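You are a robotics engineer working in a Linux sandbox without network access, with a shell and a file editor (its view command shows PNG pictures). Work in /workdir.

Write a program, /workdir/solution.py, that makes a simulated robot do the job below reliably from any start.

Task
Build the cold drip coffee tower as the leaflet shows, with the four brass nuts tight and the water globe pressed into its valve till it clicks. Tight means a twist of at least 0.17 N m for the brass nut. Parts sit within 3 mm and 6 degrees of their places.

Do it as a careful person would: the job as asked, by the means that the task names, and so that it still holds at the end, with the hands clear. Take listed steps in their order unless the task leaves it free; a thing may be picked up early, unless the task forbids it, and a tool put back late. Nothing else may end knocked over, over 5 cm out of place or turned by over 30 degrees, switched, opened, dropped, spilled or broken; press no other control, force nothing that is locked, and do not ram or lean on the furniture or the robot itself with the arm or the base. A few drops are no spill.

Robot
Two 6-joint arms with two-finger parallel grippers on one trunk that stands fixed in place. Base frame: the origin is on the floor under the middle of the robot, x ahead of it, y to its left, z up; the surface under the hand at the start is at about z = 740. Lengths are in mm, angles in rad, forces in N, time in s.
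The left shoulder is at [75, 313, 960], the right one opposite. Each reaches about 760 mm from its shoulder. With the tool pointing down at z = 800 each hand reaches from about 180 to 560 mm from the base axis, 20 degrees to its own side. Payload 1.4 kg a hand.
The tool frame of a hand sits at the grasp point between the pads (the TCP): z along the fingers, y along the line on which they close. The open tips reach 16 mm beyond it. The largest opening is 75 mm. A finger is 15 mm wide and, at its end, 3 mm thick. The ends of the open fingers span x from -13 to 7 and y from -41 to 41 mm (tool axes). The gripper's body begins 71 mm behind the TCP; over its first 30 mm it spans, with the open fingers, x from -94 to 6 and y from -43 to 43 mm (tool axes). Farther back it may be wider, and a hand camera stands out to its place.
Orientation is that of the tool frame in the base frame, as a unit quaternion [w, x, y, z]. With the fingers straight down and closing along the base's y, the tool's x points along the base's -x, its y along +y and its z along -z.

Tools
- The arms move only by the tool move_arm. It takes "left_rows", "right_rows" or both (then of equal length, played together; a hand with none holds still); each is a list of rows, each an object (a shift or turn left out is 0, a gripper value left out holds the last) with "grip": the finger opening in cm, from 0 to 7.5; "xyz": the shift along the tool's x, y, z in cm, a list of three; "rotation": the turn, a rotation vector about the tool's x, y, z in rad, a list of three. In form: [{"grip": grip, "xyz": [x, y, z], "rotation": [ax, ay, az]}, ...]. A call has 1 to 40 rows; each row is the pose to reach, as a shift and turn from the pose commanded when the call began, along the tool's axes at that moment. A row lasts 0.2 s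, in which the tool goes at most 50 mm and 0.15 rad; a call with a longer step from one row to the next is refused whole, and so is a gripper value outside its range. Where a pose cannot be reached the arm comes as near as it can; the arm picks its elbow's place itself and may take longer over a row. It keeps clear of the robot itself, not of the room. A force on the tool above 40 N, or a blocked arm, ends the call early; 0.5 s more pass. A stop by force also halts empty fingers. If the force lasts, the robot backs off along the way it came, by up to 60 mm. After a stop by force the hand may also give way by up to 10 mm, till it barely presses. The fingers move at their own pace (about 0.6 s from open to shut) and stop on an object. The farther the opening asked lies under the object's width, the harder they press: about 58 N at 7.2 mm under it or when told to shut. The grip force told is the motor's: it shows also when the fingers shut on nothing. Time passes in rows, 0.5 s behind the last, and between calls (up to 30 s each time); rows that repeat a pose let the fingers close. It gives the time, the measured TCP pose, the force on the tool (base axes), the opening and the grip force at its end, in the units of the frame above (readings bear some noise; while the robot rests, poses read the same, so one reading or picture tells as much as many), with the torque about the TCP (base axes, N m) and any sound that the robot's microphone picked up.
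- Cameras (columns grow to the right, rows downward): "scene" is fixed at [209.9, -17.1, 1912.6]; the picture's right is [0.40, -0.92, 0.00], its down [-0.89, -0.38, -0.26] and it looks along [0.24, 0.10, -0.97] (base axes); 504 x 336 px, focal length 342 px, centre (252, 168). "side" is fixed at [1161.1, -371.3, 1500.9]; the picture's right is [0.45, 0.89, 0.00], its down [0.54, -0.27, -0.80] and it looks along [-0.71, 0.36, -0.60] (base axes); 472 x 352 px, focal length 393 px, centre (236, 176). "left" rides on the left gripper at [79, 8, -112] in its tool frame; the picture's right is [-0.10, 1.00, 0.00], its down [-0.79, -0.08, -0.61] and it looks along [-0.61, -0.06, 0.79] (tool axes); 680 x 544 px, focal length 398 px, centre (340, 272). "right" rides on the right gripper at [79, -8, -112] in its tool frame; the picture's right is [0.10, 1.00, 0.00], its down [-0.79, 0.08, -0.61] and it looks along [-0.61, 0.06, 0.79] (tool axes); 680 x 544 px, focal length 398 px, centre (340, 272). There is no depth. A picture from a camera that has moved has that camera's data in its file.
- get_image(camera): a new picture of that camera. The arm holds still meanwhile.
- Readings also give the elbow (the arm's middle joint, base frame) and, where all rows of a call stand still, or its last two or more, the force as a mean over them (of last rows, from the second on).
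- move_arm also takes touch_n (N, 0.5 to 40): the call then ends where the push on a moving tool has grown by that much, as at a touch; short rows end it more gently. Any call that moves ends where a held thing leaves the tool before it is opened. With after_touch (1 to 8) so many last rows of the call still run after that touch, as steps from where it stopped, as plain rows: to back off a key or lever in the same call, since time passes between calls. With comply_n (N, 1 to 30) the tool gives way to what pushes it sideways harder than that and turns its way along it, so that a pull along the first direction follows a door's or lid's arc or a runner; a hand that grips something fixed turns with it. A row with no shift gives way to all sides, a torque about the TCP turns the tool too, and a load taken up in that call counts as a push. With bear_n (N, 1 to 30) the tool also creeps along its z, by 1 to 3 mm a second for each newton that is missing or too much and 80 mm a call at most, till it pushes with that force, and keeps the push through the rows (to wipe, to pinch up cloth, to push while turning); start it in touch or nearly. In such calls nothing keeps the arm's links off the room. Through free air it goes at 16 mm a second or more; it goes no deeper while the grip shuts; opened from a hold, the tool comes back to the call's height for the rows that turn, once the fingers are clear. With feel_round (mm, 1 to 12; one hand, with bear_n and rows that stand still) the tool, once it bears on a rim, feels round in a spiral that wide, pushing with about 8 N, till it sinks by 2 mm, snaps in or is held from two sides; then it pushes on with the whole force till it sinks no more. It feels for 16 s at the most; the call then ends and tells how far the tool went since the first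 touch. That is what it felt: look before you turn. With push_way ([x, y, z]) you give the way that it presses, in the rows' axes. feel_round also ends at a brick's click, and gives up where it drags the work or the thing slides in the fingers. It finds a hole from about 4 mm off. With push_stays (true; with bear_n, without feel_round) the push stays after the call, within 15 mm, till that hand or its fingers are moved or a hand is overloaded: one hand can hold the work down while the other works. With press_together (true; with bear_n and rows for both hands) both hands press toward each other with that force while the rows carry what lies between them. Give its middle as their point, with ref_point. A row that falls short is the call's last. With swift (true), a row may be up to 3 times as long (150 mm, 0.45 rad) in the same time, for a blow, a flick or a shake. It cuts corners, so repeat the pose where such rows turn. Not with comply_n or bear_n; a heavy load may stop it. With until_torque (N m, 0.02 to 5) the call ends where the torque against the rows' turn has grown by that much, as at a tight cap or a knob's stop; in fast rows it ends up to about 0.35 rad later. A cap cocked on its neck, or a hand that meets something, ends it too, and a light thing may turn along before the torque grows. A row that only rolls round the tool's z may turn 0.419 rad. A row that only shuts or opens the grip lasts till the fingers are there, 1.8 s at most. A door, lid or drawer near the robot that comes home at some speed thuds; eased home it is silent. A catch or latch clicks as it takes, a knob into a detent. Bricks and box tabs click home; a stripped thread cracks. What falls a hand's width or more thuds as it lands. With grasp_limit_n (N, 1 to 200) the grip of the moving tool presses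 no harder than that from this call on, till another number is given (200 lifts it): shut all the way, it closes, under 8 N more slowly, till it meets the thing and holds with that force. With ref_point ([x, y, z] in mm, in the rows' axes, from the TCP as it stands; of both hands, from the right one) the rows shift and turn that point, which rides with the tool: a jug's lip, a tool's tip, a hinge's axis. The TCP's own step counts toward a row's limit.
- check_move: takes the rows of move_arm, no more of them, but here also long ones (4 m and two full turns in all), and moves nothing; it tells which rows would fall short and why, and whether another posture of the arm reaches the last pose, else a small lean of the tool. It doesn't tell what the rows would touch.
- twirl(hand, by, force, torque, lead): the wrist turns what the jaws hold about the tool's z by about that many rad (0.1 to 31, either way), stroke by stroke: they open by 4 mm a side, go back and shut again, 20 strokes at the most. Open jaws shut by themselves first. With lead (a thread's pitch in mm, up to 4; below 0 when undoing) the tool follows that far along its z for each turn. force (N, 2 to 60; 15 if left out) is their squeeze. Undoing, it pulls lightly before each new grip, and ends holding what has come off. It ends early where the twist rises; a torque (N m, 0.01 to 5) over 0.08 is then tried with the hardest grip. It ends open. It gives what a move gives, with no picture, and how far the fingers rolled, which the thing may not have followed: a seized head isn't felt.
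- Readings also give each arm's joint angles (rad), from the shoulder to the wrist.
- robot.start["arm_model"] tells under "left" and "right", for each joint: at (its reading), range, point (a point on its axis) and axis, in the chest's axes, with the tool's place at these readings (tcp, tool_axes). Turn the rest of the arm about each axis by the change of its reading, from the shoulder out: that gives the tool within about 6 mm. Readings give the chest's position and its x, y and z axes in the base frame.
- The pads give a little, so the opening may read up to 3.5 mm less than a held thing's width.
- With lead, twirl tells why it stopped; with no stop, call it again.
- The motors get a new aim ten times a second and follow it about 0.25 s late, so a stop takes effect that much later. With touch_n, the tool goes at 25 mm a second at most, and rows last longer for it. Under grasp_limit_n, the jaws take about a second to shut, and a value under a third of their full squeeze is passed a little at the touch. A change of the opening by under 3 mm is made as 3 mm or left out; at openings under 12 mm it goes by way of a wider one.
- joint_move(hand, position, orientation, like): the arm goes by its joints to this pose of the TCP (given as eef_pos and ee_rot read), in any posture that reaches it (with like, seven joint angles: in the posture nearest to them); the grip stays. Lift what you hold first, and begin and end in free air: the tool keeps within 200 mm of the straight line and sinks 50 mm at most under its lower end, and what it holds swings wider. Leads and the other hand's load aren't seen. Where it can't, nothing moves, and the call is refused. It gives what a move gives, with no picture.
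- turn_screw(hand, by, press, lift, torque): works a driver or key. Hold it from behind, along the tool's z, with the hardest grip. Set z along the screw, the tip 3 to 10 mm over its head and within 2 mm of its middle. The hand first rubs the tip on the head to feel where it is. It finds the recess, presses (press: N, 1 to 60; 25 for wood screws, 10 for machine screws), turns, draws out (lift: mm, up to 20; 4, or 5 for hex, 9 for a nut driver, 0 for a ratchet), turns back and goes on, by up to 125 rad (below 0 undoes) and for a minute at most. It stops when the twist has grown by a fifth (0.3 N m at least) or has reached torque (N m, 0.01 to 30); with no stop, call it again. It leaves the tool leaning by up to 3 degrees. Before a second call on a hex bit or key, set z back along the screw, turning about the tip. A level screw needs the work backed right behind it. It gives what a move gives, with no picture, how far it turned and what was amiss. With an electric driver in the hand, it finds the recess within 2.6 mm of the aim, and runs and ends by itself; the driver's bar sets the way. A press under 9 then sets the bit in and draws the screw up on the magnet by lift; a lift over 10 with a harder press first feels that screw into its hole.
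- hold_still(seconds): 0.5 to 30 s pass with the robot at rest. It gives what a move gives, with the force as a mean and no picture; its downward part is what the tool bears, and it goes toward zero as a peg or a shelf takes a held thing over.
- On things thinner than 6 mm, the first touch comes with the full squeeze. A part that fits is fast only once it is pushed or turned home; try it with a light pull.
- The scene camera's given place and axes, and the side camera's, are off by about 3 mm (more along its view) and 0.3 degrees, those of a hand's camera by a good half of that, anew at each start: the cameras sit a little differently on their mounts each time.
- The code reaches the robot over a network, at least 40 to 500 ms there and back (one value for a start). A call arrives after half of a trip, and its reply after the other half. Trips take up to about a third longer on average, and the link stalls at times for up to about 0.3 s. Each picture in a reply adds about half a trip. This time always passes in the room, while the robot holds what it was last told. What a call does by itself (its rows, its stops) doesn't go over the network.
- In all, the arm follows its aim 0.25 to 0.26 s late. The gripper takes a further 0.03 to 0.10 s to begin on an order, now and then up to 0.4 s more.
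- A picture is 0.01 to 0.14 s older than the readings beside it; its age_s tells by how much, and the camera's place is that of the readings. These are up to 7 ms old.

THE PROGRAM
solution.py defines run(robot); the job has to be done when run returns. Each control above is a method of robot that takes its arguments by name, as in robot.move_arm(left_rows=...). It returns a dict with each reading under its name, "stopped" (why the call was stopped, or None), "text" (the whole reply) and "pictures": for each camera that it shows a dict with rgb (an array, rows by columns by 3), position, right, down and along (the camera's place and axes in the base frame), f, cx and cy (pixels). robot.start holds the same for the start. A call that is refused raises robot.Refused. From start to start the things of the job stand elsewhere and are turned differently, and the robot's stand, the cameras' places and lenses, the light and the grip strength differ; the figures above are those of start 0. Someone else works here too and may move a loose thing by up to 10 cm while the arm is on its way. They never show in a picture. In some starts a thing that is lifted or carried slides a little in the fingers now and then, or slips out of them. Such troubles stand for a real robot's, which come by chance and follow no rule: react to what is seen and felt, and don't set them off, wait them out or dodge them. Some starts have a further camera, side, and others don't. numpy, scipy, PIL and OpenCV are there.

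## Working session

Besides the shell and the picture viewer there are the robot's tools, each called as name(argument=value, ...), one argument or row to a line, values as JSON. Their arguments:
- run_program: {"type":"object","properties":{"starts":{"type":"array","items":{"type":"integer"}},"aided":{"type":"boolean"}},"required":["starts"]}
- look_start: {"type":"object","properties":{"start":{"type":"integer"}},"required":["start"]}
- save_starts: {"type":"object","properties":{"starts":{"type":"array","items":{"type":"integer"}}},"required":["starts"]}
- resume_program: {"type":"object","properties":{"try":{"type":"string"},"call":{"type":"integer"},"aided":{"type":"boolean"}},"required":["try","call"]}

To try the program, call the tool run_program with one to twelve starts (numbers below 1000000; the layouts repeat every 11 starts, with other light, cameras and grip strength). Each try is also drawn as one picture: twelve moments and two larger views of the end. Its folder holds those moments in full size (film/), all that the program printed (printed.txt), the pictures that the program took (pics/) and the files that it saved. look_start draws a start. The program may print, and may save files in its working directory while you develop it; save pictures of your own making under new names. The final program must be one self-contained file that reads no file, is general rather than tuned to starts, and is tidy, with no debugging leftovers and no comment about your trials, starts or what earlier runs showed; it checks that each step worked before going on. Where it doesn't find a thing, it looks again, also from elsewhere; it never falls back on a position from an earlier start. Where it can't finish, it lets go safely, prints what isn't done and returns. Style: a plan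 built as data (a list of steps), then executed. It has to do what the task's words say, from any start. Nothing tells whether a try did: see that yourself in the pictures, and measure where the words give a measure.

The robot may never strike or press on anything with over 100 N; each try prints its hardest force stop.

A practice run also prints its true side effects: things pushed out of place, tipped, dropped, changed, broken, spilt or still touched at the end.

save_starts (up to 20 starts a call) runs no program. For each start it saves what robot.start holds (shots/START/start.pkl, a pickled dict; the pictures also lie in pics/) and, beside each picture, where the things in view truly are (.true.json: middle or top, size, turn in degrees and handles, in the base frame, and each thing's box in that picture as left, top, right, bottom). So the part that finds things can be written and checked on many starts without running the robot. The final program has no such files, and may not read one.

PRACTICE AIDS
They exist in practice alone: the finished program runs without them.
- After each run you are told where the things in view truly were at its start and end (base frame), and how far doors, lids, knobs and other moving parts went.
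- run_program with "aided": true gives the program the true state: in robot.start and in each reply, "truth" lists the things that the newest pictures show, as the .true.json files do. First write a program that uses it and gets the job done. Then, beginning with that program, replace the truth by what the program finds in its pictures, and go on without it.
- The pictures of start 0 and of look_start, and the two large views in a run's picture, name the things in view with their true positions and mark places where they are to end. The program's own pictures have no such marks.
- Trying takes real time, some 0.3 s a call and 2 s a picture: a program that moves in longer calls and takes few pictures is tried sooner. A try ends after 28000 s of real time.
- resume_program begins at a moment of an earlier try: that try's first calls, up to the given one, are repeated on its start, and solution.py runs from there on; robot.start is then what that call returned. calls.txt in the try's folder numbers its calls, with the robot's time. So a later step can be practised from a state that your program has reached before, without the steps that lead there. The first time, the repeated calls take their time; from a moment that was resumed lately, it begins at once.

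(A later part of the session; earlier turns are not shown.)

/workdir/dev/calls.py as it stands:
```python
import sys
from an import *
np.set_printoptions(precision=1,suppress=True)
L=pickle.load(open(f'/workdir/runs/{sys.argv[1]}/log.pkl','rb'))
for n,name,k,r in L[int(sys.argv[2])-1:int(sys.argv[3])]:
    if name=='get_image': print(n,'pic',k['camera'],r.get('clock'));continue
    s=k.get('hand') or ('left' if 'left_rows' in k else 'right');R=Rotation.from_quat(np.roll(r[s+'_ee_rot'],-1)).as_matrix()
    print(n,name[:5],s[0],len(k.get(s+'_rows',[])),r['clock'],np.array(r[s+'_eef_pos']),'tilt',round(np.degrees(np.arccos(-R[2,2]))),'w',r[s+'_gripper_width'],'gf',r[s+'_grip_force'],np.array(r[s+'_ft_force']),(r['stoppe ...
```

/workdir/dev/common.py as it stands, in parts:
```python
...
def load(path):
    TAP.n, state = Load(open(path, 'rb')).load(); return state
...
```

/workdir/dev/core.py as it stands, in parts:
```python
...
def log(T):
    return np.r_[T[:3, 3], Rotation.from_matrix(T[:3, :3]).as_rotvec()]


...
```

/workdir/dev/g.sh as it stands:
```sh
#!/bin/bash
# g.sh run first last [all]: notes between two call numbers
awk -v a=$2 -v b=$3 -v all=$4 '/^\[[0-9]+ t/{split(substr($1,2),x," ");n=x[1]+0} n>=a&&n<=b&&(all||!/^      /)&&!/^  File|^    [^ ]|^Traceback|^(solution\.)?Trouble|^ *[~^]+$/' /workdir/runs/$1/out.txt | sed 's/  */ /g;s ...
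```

run_program(
  starts=[12,13,14,15,16,17,18,19,20,21,22,23],
  aided=true,
)

```text
start 12: the program ran to its end; ended at 2362 s after 941 calls; force stops 0; side effects: none; picture: runs/025_start12/film.png
truly, at the start (base frame, mm): stone tower base middle [494.0, 31.0, 754.0], turned -87.0 degrees; amber carafe middle [507.0, -214.0, 785.0], turned -91.0 degrees; dark pillar middle [373.0, 373.0, 825.0], turned -91.0 degrees; pale pillar middle [423.0, 373.0, 825.0], turned -91.0 degrees; dark pillar middle [372.0, 323.0, 825.0], turned -91.0 degrees; pale pillar middle [422.0, 323.0, 825.0], turned -91.0 degrees; dark pillar middle [372.0, 273.0, 825.0], turned -91.0 degrees; pale pillar middle [422.0, 273.0, 825.0], turned -91.0 degrees; dark pillar middle [371.0, 223.0, 825.0], turned -91.0 degrees; pale pillar middle [421.0, 223.0, 825.0], turned -91.0 degrees; tower shelf middle [558.0, 213.0, 746.0], turned -5.0 degrees; tower shelf middle [567.0, 371.0, 746.0], turned -5.0 degrees; glass grounds cup middle [657.0, -65.0, 796.0], turned -77.0 degrees; white filter disc middle [420.0, -253.0, 778.0], turned -67.0 degrees; brass drip valve middle [675.0, -145.0, 777.0], turned -77.0 degrees; globe lid middle [382.0, -338.0, 756.0], turned -112.0 degrees
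truly, at the end (base frame, mm): stone tower base middle [422.0, 6.0, 754.0], turned -57.0 degrees; dark pillar middle [346.0, 40.0, 829.0], turned -149.0 degrees; pale pillar middle [346.0, 40.0, 961.0], turned -151.0 degrees; dark pillar middle [422.0, 89.0, 829.0], turned -149.0 degrees; pale pillar middle [421.0, -78.0, 961.0], turned -151.0 degrees; dark pillar middle [421.0, -78.0, 829.0], turned -149.0 degrees; pale pillar middle [497.0, -29.0, 961.0], turned -151.0 degrees; dark pillar middle [497.0, -29.0, 829.0], turned -149.0 degrees; pale pillar middle [422.0, 89.0, 961.0], turned -151.0 degrees; tower shelf middle [422.0, 6.0, 1011.0], turned -57.0 degrees; tower shelf middle [422.0, 6.0, 889.0], turned -57.0 degrees; glass grounds cup middle [422.0, 6.0, 911.0], turned -73.0 degrees; brass drip valve middle [423.0, 4.0, 1014.0], turned -57.0 degrees; globe lid middle [422.0, 5.0, 1135.0], turned -50.0 degrees; brass nut middle [422.0, 89.0, 1025.0], turned -49.0 degrees; brass nut middle [346.0, 40.0, 1025.0], turned -70.0 degrees
calls 941 clock 2361.6 real 6812

start 13: the program ran to its end; ended at 2636 s after 1090 calls; force stops 0; side effects: none; picture: runs/025_start13/film.png
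truly, at the start (base frame, mm): stone tower base middle [572.0, 33.0, 754.0], turned -72.0 degrees; amber carafe middle [452.0, -136.0, 785.0], turned -64.0 degrees; dark pillar middle [368.0, 349.0, 825.0], turned -96.0 degrees; pale pillar middle [418.0, 343.0, 825.0], turned -96.0 degrees; dark pillar middle [363.0, 299.0, 825.0], turned -96.0 degrees; pale pillar middle [412.0, 294.0, 825.0], turned -96.0 degrees; dark pillar middle [357.0, 250.0, 825.0], turned -96.0 degrees; pale pillar middle [407.0, 244.0, 825.0], turned -96.0 degrees; dark pillar middle [351.0, 200.0, 825.0], turned -96.0 degrees; pale pillar middle [401.0, 194.0, 825.0], turned -96.0 degrees; tower shelf middle [551.0, 217.0, 746.0], turned 3.0 degrees; tower shelf middle [578.0, 390.0, 746.0], turned 7.0 degrees; glass grounds cup middle [591.0, -188.0, 796.0], turned -82.0 degrees; white filter disc middle [450.0, -243.0, 778.0], turned -66.0 degrees; brass drip valve middle [602.0, -269.0, 777.0], turned -82.0 degrees; globe lid middle [485.0, -367.0, 756.0], turned -74.0 degrees
truly, at the end (base frame, mm): stone tower base middle [421.0, 30.0, 754.0], turned -55.0 degrees; amber carafe middle [422.0, 31.0, 808.0], turned -40.0 degrees; dark pillar middle [344.0, 61.0, 829.0], turned -147.0 degrees; pale pillar middle [344.0, 61.0, 961.0], turned -149.0 degrees; dark pillar middle [418.0, 113.0, 829.0], turned -146.0 degrees; pale pillar middle [418.0, 113.0, 961.0], turned -148.0 degrees; dark pillar middle [499.0, -1.0, 829.0], turned -146.0 degrees; pale pillar middle [499.0, -1.0, 961.0], turned -148.0 degrees; tower shelf middle [421.0, 30.0, 1011.0], turned -55.0 degrees; tower shelf middle [422.0, 30.0, 889.0], turned -55.0 degrees; brass drip valve middle [422.0, 28.0,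 1014.0], turned -56.0 degrees; globe lid middle [421.0, 30.0, 1135.0], turned -22.0 degrees; brass nut middle [425.0, -53.0, 1025.0], turned -102.0 degrees; brass nut middle [499.0, -1.0, 1025.0], turned -114.0 degrees; brass nut middle [418.0, 113.0, 1025.0], turned -106.0 degrees; brass nut middle [344.0, 61.0, 1025.0], turned -91.0 degrees
calls 1090 clock 2636.0 real 8229

start 14: the program ran to its end; ended at 1533 s after 767 calls; force stops 0; side effects: none; picture: runs/025_start14/film.png
truly, at the start (base frame, mm): stone tower base middle [563.0, 30.0, 754.0], turned -116.0 degrees; amber carafe middle [432.0, -150.0, 785.0], turned -93.0 degrees; dark pillar middle [362.0, 344.0, 825.0], turned -80.0 degrees; pale pillar middle [411.0, 352.0, 825.0], turned -80.0 degrees; dark pillar middle [370.0, 294.0, 825.0], turned -80.0 degrees; pale pillar middle [420.0, 303.0, 825.0], turned -80.0 degrees; dark pillar middle [379.0, 245.0, 825.0], turned -80.0 degrees; pale pillar middle [428.0, 253.0, 825.0], turned -80.0 degrees; dark pillar middle [387.0, 196.0, 825.0], turned -80.0 degrees; pale pillar middle [436.0, 204.0, 825.0], turned -80.0 degrees; tower shelf middle [605.0, 223.0, 746.0], turned 1.0 degrees; tower shelf middle [625.0, 371.0, 746.0], turned 4.0 degrees; glass grounds cup middle [541.0, -195.0, 796.0], turned -84.0 degrees; white filter disc middle [445.0, -264.0, 778.0], turned -100.0 degrees; brass drip valve middle [549.0, -276.0, 777.0], turned -84.0 degrees; globe lid middle [445.0, -361.0, 756.0], turned -84.0 degrees
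truly, at the end (base frame, mm): pale pillar middle [445.0, -91.0, 962.0], turned -137.0 degrees; dark pillar middle [351.0, 13.0, 829.0], turned -137.0 degrees; pale pillar middle [351.0, 13.0, 961.0], turned -137.0 degrees; dark pillar middle [513.0, -26.0, 829.0], turned -136.0 degrees; pale pillar middle [519.0, -21.0, 962.0], turned -136.0 degrees; pale pillar middle [417.0, 73.0, 961.0], turned -137.0 degrees; tower shelf middle [430.0, -11.0, 1012.0], turned -49.0 degrees; tower shelf middle [432.0, -7.0, 889.0], turned -46.0 degrees; glass grounds cup middle [432.0, -7.0, 911.0], turned -47.0 degrees; white filter disc middle [431.0, -7.0, 936.0], turned -56.0 degrees; brass drip valve middle [549.0, -276.0, 777.0], turned -84.0 degrees; globe lid middle [445.0, -361.0, 756.0], turned -84.0 degrees; brass nut middle [480.0, 391.0, 748.0], turned -108.0 degrees; brass nut middle [340.0, 126.0, 748.0], turned -90.0 degrees; brass nut middle [337.0, -128.0, 748.0], turned -73.0 degrees; brass nut middle [346.0, -196.0, 748.0], turned -92.0 degrees
calls 767 clock 1532.9 real 4718

start 15: the program ran to its end; ended at 2162 s after 853 calls; force stops 0; side effects: none; picture: runs/025_start15/film.png
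truly, at the start (base frame, mm): stone tower base middle [522.0, 19.0, 754.0], turned -106.0 degrees; amber carafe middle [388.0, -139.0, 785.0], turned -95.0 degrees; dark pillar middle [397.0, 405.0, 825.0], turned -96.0 degrees; pale pillar middle [447.0, 400.0, 825.0], turned -96.0 degrees; dark pillar middle [392.0, 355.0, 825.0], turned -96.0 degrees; pale pillar middle [442.0, 350.0, 825.0], turned -96.0 degrees; dark pillar middle [387.0, 305.0, 825.0], turned -96.0 degrees; pale pillar middle [437.0, 300.0, 825.0], turned -96.0 degrees; dark pillar middle [382.0, 255.0, 825.0], turned -96.0 degrees; pale pillar middle [432.0, 251.0, 825.0], turned -96.0 degrees; tower shelf middle [598.0, 202.0, 746.0], turned 0.0 degrees; tower shelf middle [589.0, 396.0, 746.0], turned -2.0 degrees; glass grounds cup middle [545.0, -156.0, 796.0], turned -91.0 degrees; white filter disc middle [393.0, -250.0, 778.0], turned -81.0 degrees; brass drip valve middle [544.0, -238.0, 777.0], turned -91.0 degrees; globe lid middle [407.0, -337.0, 756.0], turned -69.0 degrees
truly, at the end (base frame, mm): stone tower base middle [435.0, 3.0, 754.0], turned -50.0 degrees; amber carafe middle [435.0, 2.0, 808.0], turned -69.0 degrees; dark pillar middle [355.0, 27.0, 829.0], turned -141.0 degrees; pale pillar middle [355.0, 27.0, 961.0], turned -143.0 degrees; dark pillar middle [446.0, -79.0, 829.0], turned -142.0 degrees; pale pillar middle [446.0, -79.0, 961.0], turned -144.0 degrees; dark pillar middle [515.0, -21.0, 829.0], turned -142.0 degrees; pale pillar middle [424.0, 86.0, 961.0], turned -144.0 degrees; dark pillar middle [424.0, 86.0, 829.0], turned -142.0 degrees; pale pillar middle [515.0, -21.0, 961.0], turned -144.0 degrees; tower shelf middle [435.0, 3.0, 889.0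], turned -50.0 degrees; tower shelf middle [435.0, 3.0, 1011.0], turned -50.0 degrees; glass grounds cup middle [435.0, 3.0, 911.0], turned -65.0 degrees; white filter disc middle [435.0, 3.0, 936.0], turned -40.0 degrees; brass drip valve middle [437.0, 1.0, 1014.0], turned -49.0 degrees; globe lid middle [435.0, 3.0, 1135.0], turned -13.0 degrees
calls 853 clock 2161.4 real 6397

start 16: the program ran to its end; ended at 2378 s after 981 calls; force stops 0; side effects: none; picture: runs/025_start16/film.png
truly, at the start (base frame, mm): stone tower base middle [506.0, 78.0, 754.0], turned -107.0 degrees; amber carafe middle [513.0, -141.0, 785.0], turned -94.0 degrees; dark pillar middle [372.0, 389.0, 825.0], turned -97.0 degrees; pale pillar middle [422.0, 383.0, 825.0], turned -97.0 degrees; dark pillar middle [366.0, 339.0, 825.0], turned -97.0 degrees; pale pillar middle [416.0, 334.0, 825.0], turned -97.0 degrees; dark pillar middle [360.0, 290.0, 825.0], turned -97.0 degrees; pale pillar middle [410.0, 284.0, 825.0], turned -97.0 degrees; dark pillar middle [355.0, 240.0, 825.0], turned -97.0 degrees; pale pillar middle [404.0, 234.0, 825.0], turned -97.0 degrees; tower shelf middle [565.0, 262.0, 746.0], turned 3.0 degrees; tower shelf middle [600.0, 415.0, 746.0], turned -1.0 degrees; glass grounds cup middle [689.0, -29.0, 796.0], turned -90.0 degrees; white filter disc middle [396.0, -144.0, 778.0], turned -123.0 degrees; brass drip valve middle [689.0, -111.0, 777.0], turned -90.0 degrees; globe lid middle [504.0, -276.0, 756.0], turned -83.0 degrees
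truly, at the end (base frame, mm): stone tower base middle [425.0, 5.0, 754.0], turned -60.0 degrees; amber carafe middle [424.0, 5.0, 808.0], turned -63.0 degrees; dark pillar middle [351.0, 43.0, 829.0], turned -152.0 degrees; pale pillar middle [351.0, 43.0, 961.0], turned -154.0 degrees; dark pillar middle [429.0, 88.0, 829.0], turned -152.0 degrees; pale pillar middle [429.0, 88.0, 961.0], turned -154.0 degrees; dark pillar middle [499.0, -34.0, 829.0], turned -152.0 degrees; pale pillar middle [499.0, -34.0, 961.0], turned -154.0 degrees; tower shelf middle [425.0, 5.0, 1011.0], turned -60.0 degrees; tower shelf middle [425.0, 5.0, 889.0], turned -60.0 degrees; glass grounds cup middle [424.0, 4.0, 911.0], turned -75.0 degrees; white filter disc middle [424.0, 4.0, 936.0], turned -108.0 degrees; brass drip valve middle [426.0, 3.0, 1014.0], turned -61.0 degrees; globe lid middle [424.0, 5.0, 1135.0], turned -39.0 degrees; brass nut middle [429.0, 88.0, 1025.0], turned -135.0 degrees; brass nut middle [421.0, -78.0, 1025.0], turned -126.0 degrees
calls 981 clock 2377.6 real 7024

start 17: the program ran to its end; ended at 1175 s after 626 calls; force stops 0; side effects: tower carafe broken; picture: runs/025_start17/film.png
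truly, at the start (base frame, mm): stone tower base middle [494.0, 19.0, 754.0], turned -83.0 degrees; amber carafe middle [404.0, -143.0, 785.0], turned -79.0 degrees; dark pillar middle [331.0, 345.0, 825.0], turned -86.0 degrees; pale pillar middle [380.0, 348.0, 825.0], turned -86.0 degrees; dark pillar middle [334.0, 295.0, 825.0], turned -86.0 degrees; pale pillar middle [384.0, 298.0, 825.0], turned -86.0 degrees; dark pillar middle [338.0, 245.0, 825.0], turned -86.0 degrees; pale pillar middle [388.0, 249.0, 825.0], turned -86.0 degrees; dark pillar middle [342.0, 195.0, 825.0], turned -86.0 degrees; pale pillar middle [392.0, 199.0, 825.0], turned -86.0 degrees; tower shelf middle [562.0, 205.0, 746.0], turned 6.0 degrees; tower shelf middle [522.0, 362.0, 746.0], turned -5.0 degrees; glass grounds cup middle [600.0, -169.0, 796.0], turned -60.0 degrees; white filter disc middle [480.0, -245.0, 778.0], turned -89.0 degrees; brass drip valve middle [640.0, -240.0, 777.0], turned -60.0 degrees; globe lid middle [488.0, -374.0, 756.0], turned -122.0 degrees
truly, at the end (base frame, mm): stone tower base middle [423.0, 5.0, 754.0], turned -45.0 degrees; dark pillar middle [331.0, 345.0, 825.0], turned -86.0 degrees; pale pillar middle [380.0, 348.0, 825.0], turned -86.0 degrees; dark pillar middle [334.0, 295.0, 825.0], turned -86.0 degrees; pale pillar middle [384.0, 298.0, 825.0], turned -86.0 degrees; dark pillar middle [338.0, 245.0, 825.0], turned -86.0 degrees; pale pillar middle [388.0, 249.0, 825.0], turned -86.0 degrees; dark pillar middle [342.0, 195.0, 825.0], turned -86.0 degrees; pale pillar middle [392.0, 199.0, 825.0], turned -86.0 degrees; tower shelf middle [562.0, 205.0, 746.0], turned 6.0 degrees; tower shelf middle [522.0, 362.0, 746.0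], turned -5.0 degrees; glass grounds cup middle [600.0, -169.0, 796.0], turned -60.0 degrees; white filter disc middle [480.0, -245.0, 778.0], turned -89.0 degrees; brass drip valve middle [640.0, -240.0, 777.0], turned -60.0 degrees; globe lid middle [488.0, -374.0, 756.0], turned -122.0 degrees; brass nut middle [368.0, 429.0, 748.0], turned -76.0 degrees
calls 626 clock 1175.2 real 2351

start 18: the program ran to its end; ended at 2226 s after 985 calls; force stops 0; side effects: none; picture: runs/025_start18/film.png
truly, at the start (base frame, mm): stone tower base middle [505.0, 37.0, 754.0], turned -79.0 degrees; amber carafe middle [449.0, -140.0, 785.0], turned -93.0 degrees; dark pillar middle [345.0, 347.0, 825.0], turned -89.0 degrees; pale pillar middle [395.0, 348.0, 825.0], turned -89.0 degrees; dark pillar middle [346.0, 297.0, 825.0], turned -89.0 degrees; pale pillar middle [396.0, 298.0, 825.0], turned -89.0 degrees; dark pillar middle [347.0, 247.0, 825.0], turned -89.0 degrees; pale pillar middle [397.0, 248.0, 825.0], turned -89.0 degrees; dark pillar middle [348.0, 197.0, 825.0], turned -89.0 degrees; pale pillar middle [398.0, 198.0, 825.0], turned -89.0 degrees; tower shelf middle [573.0, 222.0, 746.0], turned -5.0 degrees; tower shelf middle [564.0, 381.0, 746.0], turned -3.0 degrees; glass grounds cup middle [651.0, -120.0, 796.0], turned -98.0 degrees; white filter disc middle [525.0, -236.0, 778.0], turned -129.0 degrees; brass drip valve middle [640.0, -201.0, 777.0], turned -98.0 degrees; globe lid middle [462.0, -371.0, 756.0], turned -66.0 degrees
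truly, at the end (base frame, mm): stone tower base middle [430.0, 5.0, 754.0], turned -64.0 degrees; amber carafe middle [430.0, 5.0, 808.0], turned -80.0 degrees; dark pillar middle [420.0, -77.0, 829.0], turned -156.0 degrees; pale pillar middle [420.0, -77.0, 961.0], turned -158.0 degrees; dark pillar middle [359.0, 49.0, 829.0], turned -156.0 degrees; pale pillar middle [359.0, 49.0, 961.0], turned -158.0 degrees; dark pillar middle [441.0, 88.0, 829.0], turned -156.0 degrees; pale pillar middle [441.0, 88.0, 961.0], turned -158.0 degrees; dark pillar middle [501.0, -38.0, 829.0], turned -156.0 degrees; pale pillar middle [501.0, -38.0, 961.0], turned -158.0 degrees; tower shelf middle [430.0, 5.0, 1011.0], turned -64.0 degrees; tower shelf middle [430.0, 5.0, 889.0], turned -64.0 degrees; glass grounds cup middle [430.0, 5.0, 911.0], turned -80.0 degrees; white filter disc middle [430.0, 6.0, 936.0], turned -102.0 degrees; brass drip valve middle [431.0, 3.0, 1014.0], turned -63.0 degrees; globe lid middle [430.0, 5.0, 1135.0], turned -10.0 degrees
calls 985 clock 2225.5 real 6796

start 19: the program ran to its end; ended at 2832 s after 1186 calls; force stops 0; side effects: none; picture: runs/025_start19/film.png
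truly, at the start (base frame, mm): stone tower base middle [676.0, 12.0, 754.0], turned -65.0 degrees; amber carafe middle [520.0, -128.0, 785.0], turned -85.0 degrees; dark pillar middle [433.0, 353.0, 825.0], turned -79.0 degrees; pale pillar middle [482.0, 363.0, 825.0], turned -79.0 degrees; dark pillar middle [443.0, 304.0, 825.0], turned -79.0 degrees; pale pillar middle [492.0, 313.0, 825.0], turned -79.0 degrees; dark pillar middle [452.0, 255.0, 825.0], turned -79.0 degrees; pale pillar middle [501.0, 264.0, 825.0], turned -79.0 degrees; dark pillar middle [462.0, 206.0, 825.0], turned -79.0 degrees; pale pillar middle [511.0, 215.0, 825.0], turned -79.0 degrees; tower shelf middle [637.0, 224.0, 746.0], turned -2.0 degrees; tower shelf middle [689.0, 403.0, 746.0], turned -1.0 degrees; glass grounds cup middle [730.0, -162.0, 796.0], turned -63.0 degrees; white filter disc middle [446.0, -232.0, 778.0], turned -116.0 degrees; brass drip valve middle [768.0, -235.0, 777.0], turned -63.0 degrees; globe lid middle [473.0, -327.0, 756.0], turned -84.0 degrees
truly, at the end (base frame, mm): stone tower base middle [454.0, 21.0, 754.0], turned -88.0 degrees; amber carafe middle [453.0, 21.0, 808.0], turned -71.0 degrees; dark pillar middle [407.0, 90.0, 829.0], turned -89.0 degrees; pale pillar middle [407.0, 89.0, 961.0], turned -91.0 degrees; dark pillar middle [411.0, -50.0, 829.0], turned -180.0 degrees; pale pillar middle [411.0, -50.0, 961.0], turned 178.0 degrees; dark pillar middle [497.0, 93.0, 829.0], turned -90.0 degrees; pale pillar middle [497.0, 93.0, 961.0], turned -92.0 degrees; tower shelf middle [454.0, 21.0, 1011.0], turned -88.0 degrees; tower shelf middle [454.0, 21.0, 889.0], turned -88.0 degrees; glass grounds cup middle [454.0, 22.0, 911.0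], turned -44.0 degrees; white filter disc middle [454.0, 22.0, 936.0], turned -98.0 degrees; brass drip valve middle [454.0, 19.0, 1014.0], turned -88.0 degrees; globe lid middle [454.0, 21.0, 1135.0], turned -53.0 degrees; brass nut middle [407.0, 89.0, 1025.0], turned -52.0 degrees; brass nut middle [411.0, -50.0, 1025.0], turned -102.0 degrees
calls 1186 clock 2831.8 real 8519

start 20: the program ran to its end; ended at 2396 s after 1008 calls; force stops 0; side effects: none; picture: runs/025_start20/film.png
truly, at the start (base frame, mm): stone tower base middle [568.0, 28.0, 754.0], turned -109.0 degrees; amber carafe middle [519.0, -220.0, 785.0], turned -60.0 degrees; dark pillar middle [343.0, 332.0, 825.0], turned -72.0 degrees; pale pillar middle [390.0, 347.0, 825.0], turned -72.0 degrees; dark pillar middle [358.0, 284.0, 825.0], turned -72.0 degrees; pale pillar middle [405.0, 299.0, 825.0], turned -72.0 degrees; dark pillar middle [373.0, 236.0, 825.0], turned -72.0 degrees; pale pillar middle [420.0, 251.0, 825.0], turned -72.0 degrees; dark pillar middle [388.0, 189.0, 825.0], turned -72.0 degrees; pale pillar middle [435.0, 204.0, 825.0], turned -72.0 degrees; tower shelf middle [577.0, 221.0, 746.0], turned 8.0 degrees; tower shelf middle [578.0, 408.0, 746.0], turned -11.0 degrees; glass grounds cup middle [663.0, -157.0, 796.0], turned -97.0 degrees; white filter disc middle [412.0, -224.0, 778.0], turned -121.0 degrees; brass drip valve middle [654.0, -238.0, 777.0], turned -97.0 degrees; globe lid middle [421.0, -345.0, 756.0], turned -97.0 degrees
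truly, at the end (base frame, mm): stone tower base middle [435.0, -16.0, 754.0], turned -65.0 degrees; pale pillar middle [446.0, 67.0, 961.0], turned -159.0 degrees; dark pillar middle [446.0, 67.0, 829.0], turned -157.0 degrees; tower shelf middle [435.0, -16.0, 1011.0], turned -65.0 degrees; tower shelf middle [435.0, -16.0, 889.0], turned -65.0 degrees; brass drip valve middle [436.0, -17.0, 1014.0], turned -66.0 degrees; globe lid middle [435.0, -16.0, 1135.0], turned -42.0 degrees; brass nut middle [365.0, 29.0, 1025.0], turned -88.0 degrees; brass nut middle [505.0, -60.0, 1025.0], turned -91.0 degrees; brass nut middle [424.0, -98.0, 1025.0], turned -64.0 degrees; brass nut middle [446.0, 67.0, 1025.0], turned -90.0 degrees; glass water globe middle [435.0, -15.0, 1074.0], turned -96.0 degrees; pillar rack middle [389.0, 268.0, 755.0], turned -73.0 degrees
calls 1008 clock 2395.7 real 6948

start 21: the program ran to its end; ended at 2549 s after 967 calls; force stops 0; side effects: none; picture: runs/025_start21/film.png
truly, at the start (base frame, mm): stone tower base middle [570.0, 10.0, 754.0], turned -106.0 degrees; amber carafe middle [403.0, -146.0, 785.0], turned -81.0 degrees; dark pillar middle [393.0, 384.0, 825.0], turned -112.0 degrees; pale pillar middle [439.0, 365.0, 825.0], turned -112.0 degrees; dark pillar middle [374.0, 337.0, 825.0], turned -112.0 degrees; pale pillar middle [421.0, 319.0, 825.0], turned -112.0 degrees; dark pillar middle [355.0, 291.0, 825.0], turned -112.0 degrees; pale pillar middle [402.0, 272.0, 825.0], turned -112.0 degrees; dark pillar middle [337.0, 245.0, 825.0], turned -112.0 degrees; pale pillar middle [383.0, 226.0, 825.0], turned -112.0 degrees; tower shelf middle [626.0, 206.0, 746.0], turned 4.0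 degrees; tower shelf middle [596.0, 390.0, 746.0], turned -10.0 degrees; glass grounds cup middle [603.0, -176.0, 796.0], turned -78.0 degrees; white filter disc middle [393.0, -252.0, 778.0], turned -90.0 degrees; brass drip valve middle [620.0, -256.0, 777.0], turned -78.0 degrees; globe lid middle [496.0, -246.0, 756.0], turned -78.0 degrees
truly, at the end (base frame, mm): stone tower base middle [426.0, -2.0, 754.0], turned -43.0 degrees; amber carafe middle [427.0, -1.0, 808.0], turned -65.0 degrees; dark pillar middle [345.0, 13.0, 829.0], turned -135.0 degrees; pale pillar middle [345.0, 13.0, 961.0], turned -137.0 degrees; dark pillar middle [446.0, -83.0, 829.0], turned -135.0 degrees; pale pillar middle [446.0, -83.0, 961.0], turned -137.0 degrees; dark pillar middle [406.0, 79.0, 829.0], turned -135.0 degrees; pale pillar middle [406.0, 79.0, 961.0], turned -137.0 degrees; dark pillar middle [508.0, -17.0, 829.0], turned -135.0 degrees; pale pillar middle [508.0, -17.0, 961.0], turned -137.0 degrees; tower shelf middle [426.0, -2.0, 889.0], turned -43.0 degrees; tower shelf middle [426.0, -2.0, 1011.0], turned -43.0 degrees; glass grounds cup middle [426.0, -2.0, 911.0], turned -57.0 degrees; white filter disc middle [426.0, -2.0, 936.0], turned -73.0 degrees; brass drip valve middle [428.0, -4.0, 1014.0], turned -42.0 degrees; globe lid middle [426.0, -3.0, 1135.0], turned -61.0 degrees
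calls 967 clock 2549.2 real 7318

start 22: the program ran to its end; ended at 2430 s after 963 calls; force stops 0; side effects: none; picture: runs/025_start22/film.png
truly, at the start (base frame, mm): stone tower base middle [507.0, 21.0, 754.0], turned -82.0 degrees; amber carafe middle [440.0, -147.0, 785.0], turned -102.0 degrees; dark pillar middle [390.0, 399.0, 825.0], turned -94.0 degrees; pale pillar middle [440.0, 396.0, 825.0], turned -94.0 degrees; dark pillar middle [386.0, 349.0, 825.0], turned -94.0 degrees; pale pillar middle [436.0, 346.0, 825.0], turned -94.0 degrees; dark pillar middle [383.0, 300.0, 825.0], turned -94.0 degrees; pale pillar middle [433.0, 296.0, 825.0], turned -94.0 degrees; dark pillar middle [379.0, 250.0, 825.0], turned -94.0 degrees; pale pillar middle [429.0, 246.0, 825.0], turned -94.0 degrees; tower shelf middle [635.0, 226.0, 746.0], turned -2.0 degrees; tower shelf middle [584.0, 385.0, 746.0], turned -7.0 degrees; glass grounds cup middle [659.0, -15.0, 796.0], turned -68.0 degrees; white filter disc middle [544.0, -144.0, 778.0], turned -71.0 degrees; brass drip valve middle [691.0, -90.0, 777.0], turned -68.0 degrees; globe lid middle [520.0, -346.0, 756.0], turned -79.0 degrees
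truly, at the end (base frame, mm): stone tower base middle [421.0, -4.0, 754.0], turned -59.0 degrees; dark pillar middle [346.0, 34.0, 829.0], turned -151.0 degrees; pale pillar middle [346.0, 34.0, 961.0], turned -153.0 degrees; dark pillar middle [417.0, -87.0, 829.0], turned -151.0 degrees; pale pillar middle [417.0, -87.0, 961.0], turned -153.0 degrees; dark pillar middle [495.0, -41.0, 829.0], turned -151.0 degrees; pale pillar middle [495.0, -41.0, 961.0], turned -153.0 degrees; dark pillar middle [424.0, 80.0, 829.0], turned -151.0 degrees; pale pillar middle [424.0, 80.0, 961.0], turned -153.0 degrees; tower shelf middle [421.0, -4.0, 889.0], turned -59.0 degrees; tower shelf middle [421.0, -4.0, 1011.0], turned -59.0 degrees; glass grounds cup middle [421.0, -4.0, 911.0], turned -90.0 degrees; brass drip valve middle [422.0, -6.0, 1014.0], turned -59.0 degrees; globe lid middle [421.0, -4.0, 1135.0], turned -33.0 degrees; brass nut middle [417.0, -87.0, 1025.0], turned -108.0 degrees; brass nut middle [346.0, 34.0, 1025.0], turned -85.0 degrees
calls 963 clock 2429.6 real 7067

start 23: the program ran to its end; ended at 2104 s after 865 calls; force stops 0; side effects: none; picture: runs/025_start23/film.png
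truly, at the start (base frame, mm): stone tower base middle [494.0, 31.0, 754.0], turned -87.0 degrees; amber carafe middle [507.0, -214.0, 785.0], turned -91.0 degrees; dark pillar middle [373.0, 373.0, 825.0], turned -91.0 degrees; pale pillar middle [423.0, 373.0, 825.0], turned -91.0 degrees; dark pillar middle [372.0, 323.0, 825.0], turned -91.0 degrees; pale pillar middle [422.0, 323.0, 825.0], turned -91.0 degrees; dark pillar middle [372.0, 273.0, 825.0], turned -91.0 degrees; pale pillar middle [422.0, 273.0, 825.0], turned -91.0 degrees; dark pillar middle [371.0, 223.0, 825.0], turned -91.0 degrees; pale pillar middle [421.0, 223.0, 825.0], turned -91.0 degrees; tower shelf middle [558.0, 213.0, 746.0], turned -5.0 degrees; tower shelf middle [567.0, 371.0, 746.0], turned -5.0 degrees; glass grounds cup middle [657.0, -65.0, 796.0], turned -77.0 degrees; white filter disc middle [420.0, -253.0, 778.0], turned -67.0 degrees; brass drip valve middle [675.0, -145.0, 777.0], turned -77.0 degrees; globe lid middle [382.0, -338.0, 756.0], turned -112.0 degrees
truly, at the end (base frame, mm): stone tower base middle [424.0, 8.0, 754.0], turned -57.0 degrees; amber carafe middle [423.0, 8.0, 808.0], turned -74.0 degrees; dark pillar middle [348.0, 42.0, 829.0], turned -148.0 degrees; pale pillar middle [348.0, 42.0, 961.0], turned -151.0 degrees; dark pillar middle [423.0, 92.0, 829.0], turned -149.0 degrees; pale pillar middle [425.0, -75.0, 961.0], turned -151.0 degrees; dark pillar middle [425.0, -75.0, 829.0], turned -149.0 degrees; pale pillar middle [500.0, -25.0, 961.0], turned -150.0 degrees; dark pillar middle [500.0, -25.0, 829.0], turned -148.0 degrees; pale pillar middle [423.0, 92.0, 961.0], turned -151.0 degrees; tower shelf middle [424.0, 8.0, 1011.0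], turned -57.0 degrees; tower shelf middle [424.0, 8.0, 889.0], turned -57.0 degrees; glass grounds cup middle [424.0, 9.0, 911.0], turned -56.0 degrees; white filter disc middle [424.0, 9.0, 936.0], turned -33.0 degrees; brass drip valve middle [424.0, 7.0, 1014.0], turned -56.0 degrees; globe lid middle [423.0, 8.0, 1135.0], turned -48.0 degrees
calls 865 clock 2104.3 real 6487
```

```bash
cd /workdir; for s in 12 13 14 15 16 17 18 19 20 21 22 23; do echo "== $s"; dev/g.sh 025_start$s 0 9999 | grep -v "pick miss\|closed\|lifted\|gap\|slip \|pinch\|aligned\|put down\|MISHAP\|<run_path>\|\] fit \|placed\|thread\|twists\|swing\|aside\|confirm nut\|drag\|base at\|press\|blocked" | cut -c1-150; done
```

```text
== 12
The tower is built.
== 13
[25 t66] confirm base [564.81 37.19 751.85] 0.05 [1.42, 1.1]
base: the base is not where it should be
[162 t353] confirm base [423.38 40.62 751.84] 0.05 [1.46, 1.22]
upper shelf: the shelf can't be made out in the hand
[717 t1647] STOP right None 23.0 [-4. -5.2 0.3] None
[720 t1654] STOP right None 23.0 [0. -2.4 1.4] None
[723 t1662] STOP right None 22.8 [-1. -3.6 1.5] None
[726 t1669] STOP right None 22.8 [-3.3 -4.9 2.3] None
[729 t1676] STOP right None 22.8 [-4.1 -4.8 3.8] None
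[732 t1684] STOP right None 22.8 [-3.3 -4.4 4.8] None
[735 t1692] STOP right None 22.8 [-3.4 -6.4 5.8] None
[738 t1699] STOP right None 22.8 [-2.2 -6.2 4.8] None
[741 t1707] STOP right None 22.8 [-1.7 -5.8 4.9] None
nut 2: the nut is not where it should be
[748 t1711] STOP left None 49.9 [-1.7 1.3 -2.8] None
[751 t1714] STOP right None 34.8 [-1.6 -2.9 1.2] None
[761 t1740] confirm base [411.81 36.16 751.37] 0.02 [1.17, 1.11, 0.87]
[1042 t2520] SLID right globe 0.39 [-0.94 0.03 0.55] [0.36 -0.82 -0.05] 50.9
The tower is built.
== 14
[498 t1042] SLID right shelf 0.67 [-0.68 -0.15 -6.21] [-5.14 -0.16 0.18] 40.5
[501 t1047] SLID right shelf 0.66 [-0.42 0.31 -4.95] [-5.25 -0.2 0.17] 40.5
[506 t1057] SLID right shelf 0.64 [-0.97 0.12 -7.02] [-6.32 -0.16 -0.09] 40.5
[557 t1167] not home? [3.46 1.02 17.65]
nut 1: the nut does not go home
[595 t1236] not home? [-3.42 -5.01 12.99]
nut 1: the nut does not go home
[632 t1297] not home? [-8.64 -3.77 -4.46]
nut 1: the nut does not go home
nut 1: the base is not where it should be
[657 t1340] confirm base [422.44 1.49 751.46] 0.07 [1.02, 0.8, 0.49]
nut 1: the base is not where it should be
[673 t1368] confirm base [420.48 0.04 751.42] 0.13 [1.03, 0.97, 0.84]
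[701 t1417] not home? [-2.38 -2.55 -3.35]
nut 1: the nut does not go home
[722 t1445] not home? [-2.65 -1.28 -4.17]
nut 1: the nut does not go home
[747 t1485] not home? [1.71 3.33 4.31]
nut 1: the nut does not go home
Not done: nut 1, nut 2, nut 3, nut 4, valve, globe, lid, hands clear
== 15
The tower is built.
== 16
base: the base is not where it should be
[102 t223] confirm base [504.96 47.57 752.] 0.0 [-0.0, -0.25]
[105 t229] confirm base [517.61 15.79 751.87] 0.05 [1.46, 1.17]
[135 t272] STOP left None 10.8 [5.8 0.7 3.2] None
[137 t273] STOP left None 10.8 [5.9 1.1 3.4] None
[139 t274] STOP left None 10.8 [6.2 -0.1 4.6] None
nut 1: the nut is not where it should be
[590 t1347] confirm base [416.18 -0.21 751.53] 0.02 [1.27, 1.25, 1.01]
lid: the lid can't be made out in the hand
The tower is built.
== 17
[25 t67] confirm base [494.79 21.15 751.86] 0.03 [1.46, 1.01]
carafe: the carafe is not where it should be
[139 t313] confirm carafe [545. -182.5 785.15] 0.0 [-0.0]
[142 t317] confirm carafe [562.5 -210. 785.15] 0.0 [-0.0]
[146 t324] confirm carafe [625. -315. 785.15] 0.0 [-0.0]
[150 t332] confirm carafe [405.93 -141.56 785.15] 0.0 [0.0, -0.0]
[155 t342] confirm carafe [407.5 162.5 785.15] 0.0 [-0.0]
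[160 t350] confirm carafe [527.5 -167.5 785.15] 0.0 [-0.0]
[165 t357] confirm carafe [545. -147.5 785.15] 0.0 [-0.0]
[168 t361] confirm carafe [547.5 -182.5 785.15] 0.0 [-0.0]
[171 t365] confirm carafe [585. -227.5 785.15] 0.0 [-0.0]
[179 t378] confirm carafe [532.5 -120. 785.15] 0.0 [-0.0]
[182 t382] confirm carafe [532.5 -102.5 785.15] 0.0 [-0.0]
[188 t393] confirm carafe [597.5 -347.5 785.15] 0.0 [-0.0]
[191 t397] confirm carafe [615. -340. 785.15] 0.0 [-0.0]
[194 t401] confirm carafe [607.5 -370. 785.15] 0.0 [-0.0]
[204 t424] confirm carafe [775. -235. 785.15] 0.0 [-0.0]
[207 t429] confirm carafe [810. -247.5 785.15] 0.0 [-0.0]
carafe: the carafe is nowhere to be seen
[219 t454] confirm carafe [542.5 -177.5 785.15] 0.0 [-0.0]
[222 t457] confirm carafe [547.5 -145. 785.15] 0.0 [-0.0]
[225 t460] confirm carafe [565. -212.5 785.15] 0.0 [-0.0]
[229 t467] confirm carafe [405.93 -141.56 785.15] 0.0 [0.0, -0.0]
[234 t478] confirm carafe [407.5 165. 785.15] 0.0 [-0.0]
[240 t492] confirm carafe [320. 67.5 785.15] 0.0 [-0.0]
[245 t502] confirm carafe [560. -195. 785.15] 0.0 [-0.0]
[255 t520] confirm carafe [607.5 -310. 785.15] 0.0 [-0.0]
[258 t524] confirm carafe [610. -332.5 785.15] 0.0 [-0.0]
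[262 t530] confirm carafe [655. -522.5 785.15] 0.0 [-0.0]
[268 t542] confirm carafe [500. -470. 785.15] 0.0 [-0.0]
[271 t545] confirm carafe [522.5 -467.5 785.15] 0.0 [-0.0]
[274 t549] confirm carafe [550. -467.5 785.15] 0.0 [-0.0]
carafe: the carafe is nowhere to be seen
[290 t578] confirm carafe [547.5 -145. 785.15] 0.0 [-0.0]
[293 t582] confirm carafe [545. -182.5 785.15] 0.0 [-0.0]
[296 t586] confirm carafe [565. -212.5 785.15] 0.0 [-0.0]
[300 t594] confirm carafe [405.93 -141.56 785.15] 0.0 [0.0, -0.0]
[307 t605] confirm carafe [565. -282.5 785.15] 0.0 [-0.0]
[310 t608] confirm carafe [597.5 -287.5 785.15] 0.0 [-0.0]
[315 t617] confirm carafe [620. -307.5 785.15] 0.0 [-0.0]
[321 t627] confirm carafe [612.5 -345. 785.15] 0.0 [-0.0]
[324 t630] confirm carafe [602.5 -370. 785.15] 0.0 [-0.0]
[331 t648] confirm carafe [597.5 -350. 785.15] 0.0 [-0.0]
[334 t652] confirm carafe [607.5 -367.5 785.15] 0.0 [-0.0]
carafe: the carafe is nowhere to be seen
[352 t682] confirm carafe [542.5 -175. 785.15] 0.0 [-0.0]
[356 t691] confirm carafe [565. -215. 785.15] 0.0 [-0.0]
[359 t695] confirm carafe [625. -315. 785.15] 0.0 [-0.0]
[363 t704] confirm carafe [405.93 -141.56 785.15] 0.0 [0.0, -0.0]
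[368 t716] confirm carafe [407.5 162.5 785.15] 0.0 [-0.0]
[371 t722] confirm carafe [387.5 170. 785.15] 0.0 [-0.0]
[376 t730] confirm carafe [510. -207.5 785.15] 0.0 [-0.0]
[379 t733] confirm carafe [510. -250. 785.15] 0.0 [-0.0]
[382 t737] confirm carafe [532.5 -242.5 785.15] 0.0 [-0.0]
[387 t745] confirm carafe [525. -165. 785.15] 0.0 [-0.0]
[390 t749] confirm carafe [512.5 -202.5 785.15] 0.0 [-0.0]
[393 t753] confirm carafe [525. -225. 785.15] 0.0 [-0.0]
[399 t763] confirm carafe [535. -325. 785.15] 0.0 [-0.0]
[405 t774] confirm carafe [535. -110. 785.15] 0.0 [-0.0]
[410 t781] confirm carafe [590. -377.5 785.15] 0.0 [-0.0]
[413 t785] confirm carafe [630. -362.5 785.15] 0.0 [-0.0]
carafe: the carafe is nowhere to be seen
[431 t819] confirm carafe [547.5 -145. 785.15] 0.0 [-0.0]
[434 t823] confirm carafe [545. -182.5 785.15] 0.0 [-0.0]
[438 t831] confirm carafe [625. -315. 785.15] 0.0 [-0.0]
[442 t839] confirm carafe [405.93 -141.56 785.15] 0.0 [0.0, -0.0]
[447 t852] confirm carafe [407.5 162.5 785.15] 0.0 [-0.0]
[450 t858] confirm carafe [387.5 170. 785.15] 0.0 [-0.0]
[456 t867] confirm carafe [512.5 -205. 785.15] 0.0 [-0.0]
[459 t871] confirm carafe [517.5 -227.5 785.15] 0.0 [-0.0]
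[462 t874] confirm carafe [520. -267.5 785.15] 0.0 [-0.0]
[468 t887] confirm carafe [557.5 -200. 785.15] 0.0 [-0.0]
[476 t904] confirm carafe [535. -110. 785.15] 0.0 [-0.0]
[481 t914] confirm carafe [562.5 -277.5 785.15] 0.0 [-0.0]
[484 t918] confirm carafe [565. -292.5 785.15] 0.0 [-0.0]
[488 t924] confirm carafe [552.5 -310. 785.15] 0.0 [-0.0]
carafe: the carafe is nowhere to be seen
[506 t960] confirm carafe [555. -177.5 785.15] 0.0 [-0.0]
[509 t964] confirm carafe [562.5 -210. 785.15] 0.0 [-0.0]
[512 t968] confirm carafe [615. -300. 785.15] 0.0 [-0.0]
[516 t976] confirm carafe [405.93 -141.56 785.15] 0.0 [0.0, -0.0]
[521 t986] confirm carafe [407.5 162.5 785.15] 0.0 [-0.0]
[525 t993] confirm carafe [366.66 154.37 785.15] 0.0 [0.42]
[530 t1002] confirm carafe [342.5 105. 785.15] 0.0 [-0.0]
[540 t1024] confirm carafe [560. -127.5 785.15] 0.0 [-0.0]
[545 t1032] confirm carafe [617.5 -342.5 785.15] 0.0 [-0.0]
[548 t1036] confirm carafe [632.5 -340. 785.15] 0.0 [-0.0]
carafe: the carafe is nowhere to be seen
[566 t1072] confirm carafe [542.5 -177.5 785.15] 0.0 [-0.0]
[569 t1077] confirm carafe [562.5 -210. 785.15] 0.0 [-0.0]
[573 t1083] confirm carafe [625. -315. 785.15] 0.0 [-0.0]
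[577 t1090] confirm carafe [405.93 -141.56 785.15] 0.0 [0.0, -0.0]
[582 t1104] confirm carafe [407.5 165. 785.15] 0.0 [-0.0]
[590 t1117] confirm carafe [547.5 -175. 785.15] 0.0 [-0.0]
[593 t1121] confirm carafe [545. -200. 785.15] 0.0 [-0.0]
[598 t1128] confirm carafe [537.5 -260. 785.15] 0.0 [-0.0]
[601 t1133] confirm carafe [537.5 -312.5 785.15] 0.0 [-0.0]
[604 t1137] confirm carafe [565. -315. 785.15] 0.0 [-0.0]
[611 t1148] confirm carafe [585. -342.5 785.15] 0.0 [-0.0]
[614 t1152] confirm carafe [600. -367.5 785.15] 0.0 [-0.0]
carafe: the carafe is nowhere to be seen
Not done: carafe, dark pillar 1, dark pillar 3, dark pillar 2, dark pillar 4, lower shelf, cup, filter, pale pillar 1, pale pillar 3, pale pillar 2, p
== 18
[155 t313] STOP right None 10.9 [9.7 0.2 1.4] None
[157 t314] STOP right None 10.9 [10.4 2.3 1.3] None
[159 t315] STOP right None 10.9 [10.2 1.6 1.3] None
[552 t1167] SLID right nut 0.45 [-0.21 -0.13 -0.34] [-0.34 0.36 0.] 22.4
The tower is built.
== 19
base: the nut is not where it should be
base: the base is not where it should be
[196 t448] confirm base [511.42 30.32 751.8] 0.05 [1.5, 1.28]
[648 t1476] STOP right None 22.8 [-2.7 -4.7 0.7] None
[651 t1484] STOP right None 22.7 [-2.3 -4.2 -0.3] None
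[654 t1491] STOP right None 22.6 [-2.5 -4.5 0.5] None
[657 t1499] STOP right None 22.6 [-0.5 -1.6 5.5] None
[674 t1526] STOP right None 22.9 [-3.7 -4.7 -0.4] None
[677 t1534] STOP right None 22.9 [-5. -6.7 0.7] None
[680 t1542] STOP right None 22.9 [-6. -6.8 0.3] None
[683 t1550] STOP right None 22.9 [-1.8 -1.5 2.5] None
[686 t1558] STOP right None 22.8 [-1.9 -3.5 4.6] None
[689 t1566] STOP right None 22.7 [-3.3 -5.5 2.6] None
[706 t1592] STOP right None 23.0 [-4.4 -6.3 -0.2] None
[709 t1600] STOP right None 22.9 [-3.5 -5.1 -0.4] None
[712 t1608] STOP right None 22.9 [-4.2 -5.1 0.3] None
[729 t1635] STOP right None 22.8 [-2.9 -4. 0.2] None
[732 t1642] STOP right None 22.8 [-3.6 -4.6 1.5] None
[749 t1669] STOP right None 22.6 [-3.1 -4.9 0.] None
nut 1: a nut does not get tight
The tower is built.
== 20
[162 t324] STOP left None 11.0 [6.5 1.4 3.5] None
[164 t326] STOP left None 11.0 [5.1 1.8 3.8] None
[166 t327] STOP left None 11.0 [6.4 1.4 4.] None
carafe: the carafe is not where it should be
[187 t361] confirm carafe [515.51 -211.33 785.2] 0.02 [1.35]
[561 t1202] STOP right stopped in row 6 (right hand): the held thing left the tool; the commanded pose is now the measured one 0.0 [-0.4 -0.1 1.6] Non
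nut 1: the nut slipped from the fingers
nut 1: the nut is not where it should be
The tower is built.
== 21
[24 t70] confirm carafe [685. -320. 785.15] 0.0 [-0.0]
[27 t76] confirm carafe [697.5 -357.5 785.15] 0.0 [-0.0]
[30 t83] confirm carafe [682.5 -300. 785.15] 0.0 [-0.0]
[33 t88] confirm carafe [660.02 -336.91 785.14] 0.0 [0.0, -0.0]
[38 t100] confirm carafe [342.5 210. 785.15] 0.0 [-0.0]
[45 t113] confirm carafe [547.5 -185. 785.15] 0.0 [-0.0]
[53 t131] confirm carafe [407.74 -147.39 785.19] 0.02 [1.17]
[720 t1854] SLID left nut 0.54 [0.11 -0.15 0.42] [-0.04 0.79 0.] 22.8
[906 t2404] SLID right globe 0.42 [-0. 0.63 1.8] [-1.91 -1.26 0.02] 50.9
lid: the lid can't be made out in the hand
The tower is built.
== 22
[25 t68] confirm base [510.53 22.73 751.95] 0.03 [1.45, 1.21]
[140 t316] STOP right None 11.0 [12.3 2. 1.4] None
[142 t318] STOP right None 11.0 [10.9 0.4 0.5] None
[144 t319] STOP right None 11.0 [9.7 0.8 0.6] None
[146 t321] STOP right None 11.0 [10.8 -0.1 1.5] None
[361 t822] SLID right filter 0.74 [-0.42 -0.21 -4.78] [0.35 0.16 -0.] 12.2
The tower is built.
== 23
The tower is built.
```

```bash
cd /workdir && export OMP_NUM_THREADS=1 OPENBLAS_NUM_THREADS=1; dev/g.sh 025_start17 95 133 all | cut -c1-150 | tail -60; python3 dev/calls.py 025_start17 116 130; python3 - <<'E'
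import pickle
L=pickle.load(open('/workdir/runs/025_start17/log.pkl','rb'))
for n,name,k,r in L:
    if r.get('heard'): print(n,name,r['heard'])
E
```

```text
 right pillar rack ok 0.77 s1 n75 d[0.1 -0. -0.1]
 right base ok 0.64 s2 n428 d[1.4 1.1 -0.3]
[110 t268] slip 5.62 10.9 [-0.25 0.67 -0.36] [469.65 9.45] -61.34
 right shelf ok 0.66 s1 n157 d[-1. 0. -1.4]
 right pillar rack ok 0.78 s2 n129 d[-0.6 -0.2 -0.4]
 right dark pillar NO 0.41 s3 n132 d[-0.1 0.4 0.2]
 right shelf ok 0.58 s1 n115 d[-0. -0.1 -0.3]
 right dark pillar ok 0.47 s2 n83 d[-0.4 0. 0.1]
 right base ok 0.63 s2 n429 d[0.9 0.6 -0.4]
[112 t271] slip 6.04 10.9 [-0.59 0.45 0.01] [459.26 6.65] -54.8
 right pillar rack ok 0.67 s3 n210 d[-1.8 0.2 -0.7]
 right shelf ok 0.66 s0 n176 d[-0. -0. -0.1]
 right dark pillar ok 0.49 s6 n128 d[-1. -0.1 0.5]
 right dark pillar ok 0.68 s2 n127 d[-0.5 -0.1 0.4]
 right dark pillar NO 0.43 s2 n127 d[-0.4 0.1 0.3]
 right base ok 0.63 s1 n440 d[1.3 0.5 -0.3]
[114 t273] slip 6.79 10.9 [-0.94 0.25 0.24] [447.12 4.48] -48.65
 right pillar rack ok 0.68 s4 n210 d[-1.7 0.4 -0.3]
 right shelf ok 0.68 s0 n159 d[-0.1 0.3 -0.]
 right dark pillar ok 0.69 s1 n127 d[-0.2 0. 0.3]
 right dark pillar ok 0.55 s5 n127 d[-0.7 0. 0.3]
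 right dark pillar ok 0.58 s1 n103 d[-0.2 0.1 0.1]
 right base ok 0.65 s1 n429 d[1.1 -0.6 0.2]
[116 t276] slip 8.1 10.9 [-1.31 -0.04 0.46] [438.07 3.63] -45.45
 right pillar rack ok 0.63 s1 n191 d[-0.3 0.5 0.4]
 right shelf ok 0.64 s0 n163 d[-0.1 0.2 -0.2]
 right dark pillar ok 0.66 s1 n128 d[-0.3 0.1 0.3]
 right dark pillar ok 0.55 s3 n109 d[-0.4 0.2 0.1]
 right dark pillar NO 0.43 s1 n82 d[-0.1 0.1 0.1]
 right base ok 0.64 s0 n433 d[0.3 -0.7 -0.]
[118 t278] slip 9.34 10.9 [-1.06 0.05 0.5] [426.81 3.91] -44.59
 right pillar rack ok 0.52 s12 n187 d[0. 1.1 1.5]
 right shelf ok 0.64 s3 n172 d[-0.2 0.9 0.3]
 right dark pillar ok 0.49 s8 n130 d[-1.1 0.3 0.3]
 right dark pillar ok 0.55 s11 n102 d[-1.2 0.3 0.3]
 right dark pillar NO 0.24 s1 n80 d[-0.3 0.1 0.1]
 right base ok 0.61 s1 n429 d[0.2 -1.9 -0.1]
[120 t280] slip 9.67 10.9 [-0.81 0.09 0.59] [422. 5.75] -44.61
 right shelf ok 0.54 s26 n241 d[4.5 -2.7 3.]
 right pillar rack ok 0.60 s30 n209 d[3.2 -0.6 0.2]
 right dark pillar ok 0.58 s8 n126 d[0.9 -0. -0.3]
 right dark pillar ok 0.63 s2 n133 d[0.4 0.1 0.]
 right dark pillar ok 0.61 s2 n106 d[0.3 0.2 0.2]
 right base ok 0.65 s2 n449 d[1. -0.4 -0.3]
[123 t284] base at [422.69 5.24 739.95] -44.45
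[123 t284] fit carafe right 0.0 23.0 [-2.47 -1.42 85.83]
 right base ok 0.64 s0 n473 d[0.1 -0.3 -0.3]
 right shelf ok 0.48 s0 n245 d[-0.2 0.1 0.1]
 right shelf ok 0.68 s1 n198 d[0.5 -0.4 -0.2]
 right glass rack ok 0.62 s0 n129 d[0.3 0. 0.2]
 right carafe NO 0.15 s10 n137 d[-1.3 -6.5 -0.1]
carafe: the carafe is not where it should be
<run_path>.Trouble: the carafe is not where it should be
[129 t289] MISHAP
 right glass rack ok 0.65 s2 n221 d[-1.7 0.8 -0.1]
 right carafe NO 0.17 s4 n152 d[15.5 11.2 0.1]
 right glass rack ok 0.64 s2 n245 d[-0. 0.6 0.7]
 right shelf ok 0.69 s0 n75 d[-0.1 -0.1 -0.3]
 right base ok 0.81 s2 n65 d[-0.6 0.3 0.1]
 right carafe NO 0.30 s25 n115 d[43.5 12.7 0.1]
116 pic right None
117 move_ r 5 278.0 [335.3  18.  767.8] tilt 34 w 10.9 gf 52.5 [10.8  0.4  1.3]  
118 pic right None
119 move_ r 3 280.0 [331.   20.5 768.7] tilt 34 w 10.9 gf 52.6 [ 9.  -4.1  1.3]  
120 pic right None
121 move_ r 4 282.1 [334.6  20.  769. ] tilt 34 w 18.9 gf 0.0 [-2.5 -1.1  0.6]  
122 move_ r 7 284.2 [336.5  18.7 803.5] tilt 34 w 18.9 gf 0.1 [ 0.1 -0.2 -2.1]  
123 pic right None
124 move_ r 12 288.6 [ 406.5 -148.3  844.5] tilt 20 w 64.6 gf 0.1 [-4.3 -0.3  0.6]  
125 pic right None
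126 pic scene None
127 pic right None
128 pic left None
129 pic side None
130 move_ r 3 291.8 [ 406.5 -148.1  844.6] tilt 20 w 74.9 gf 0.1 [-0.3  0.3 -0.8]  
36 move_arm crash
```

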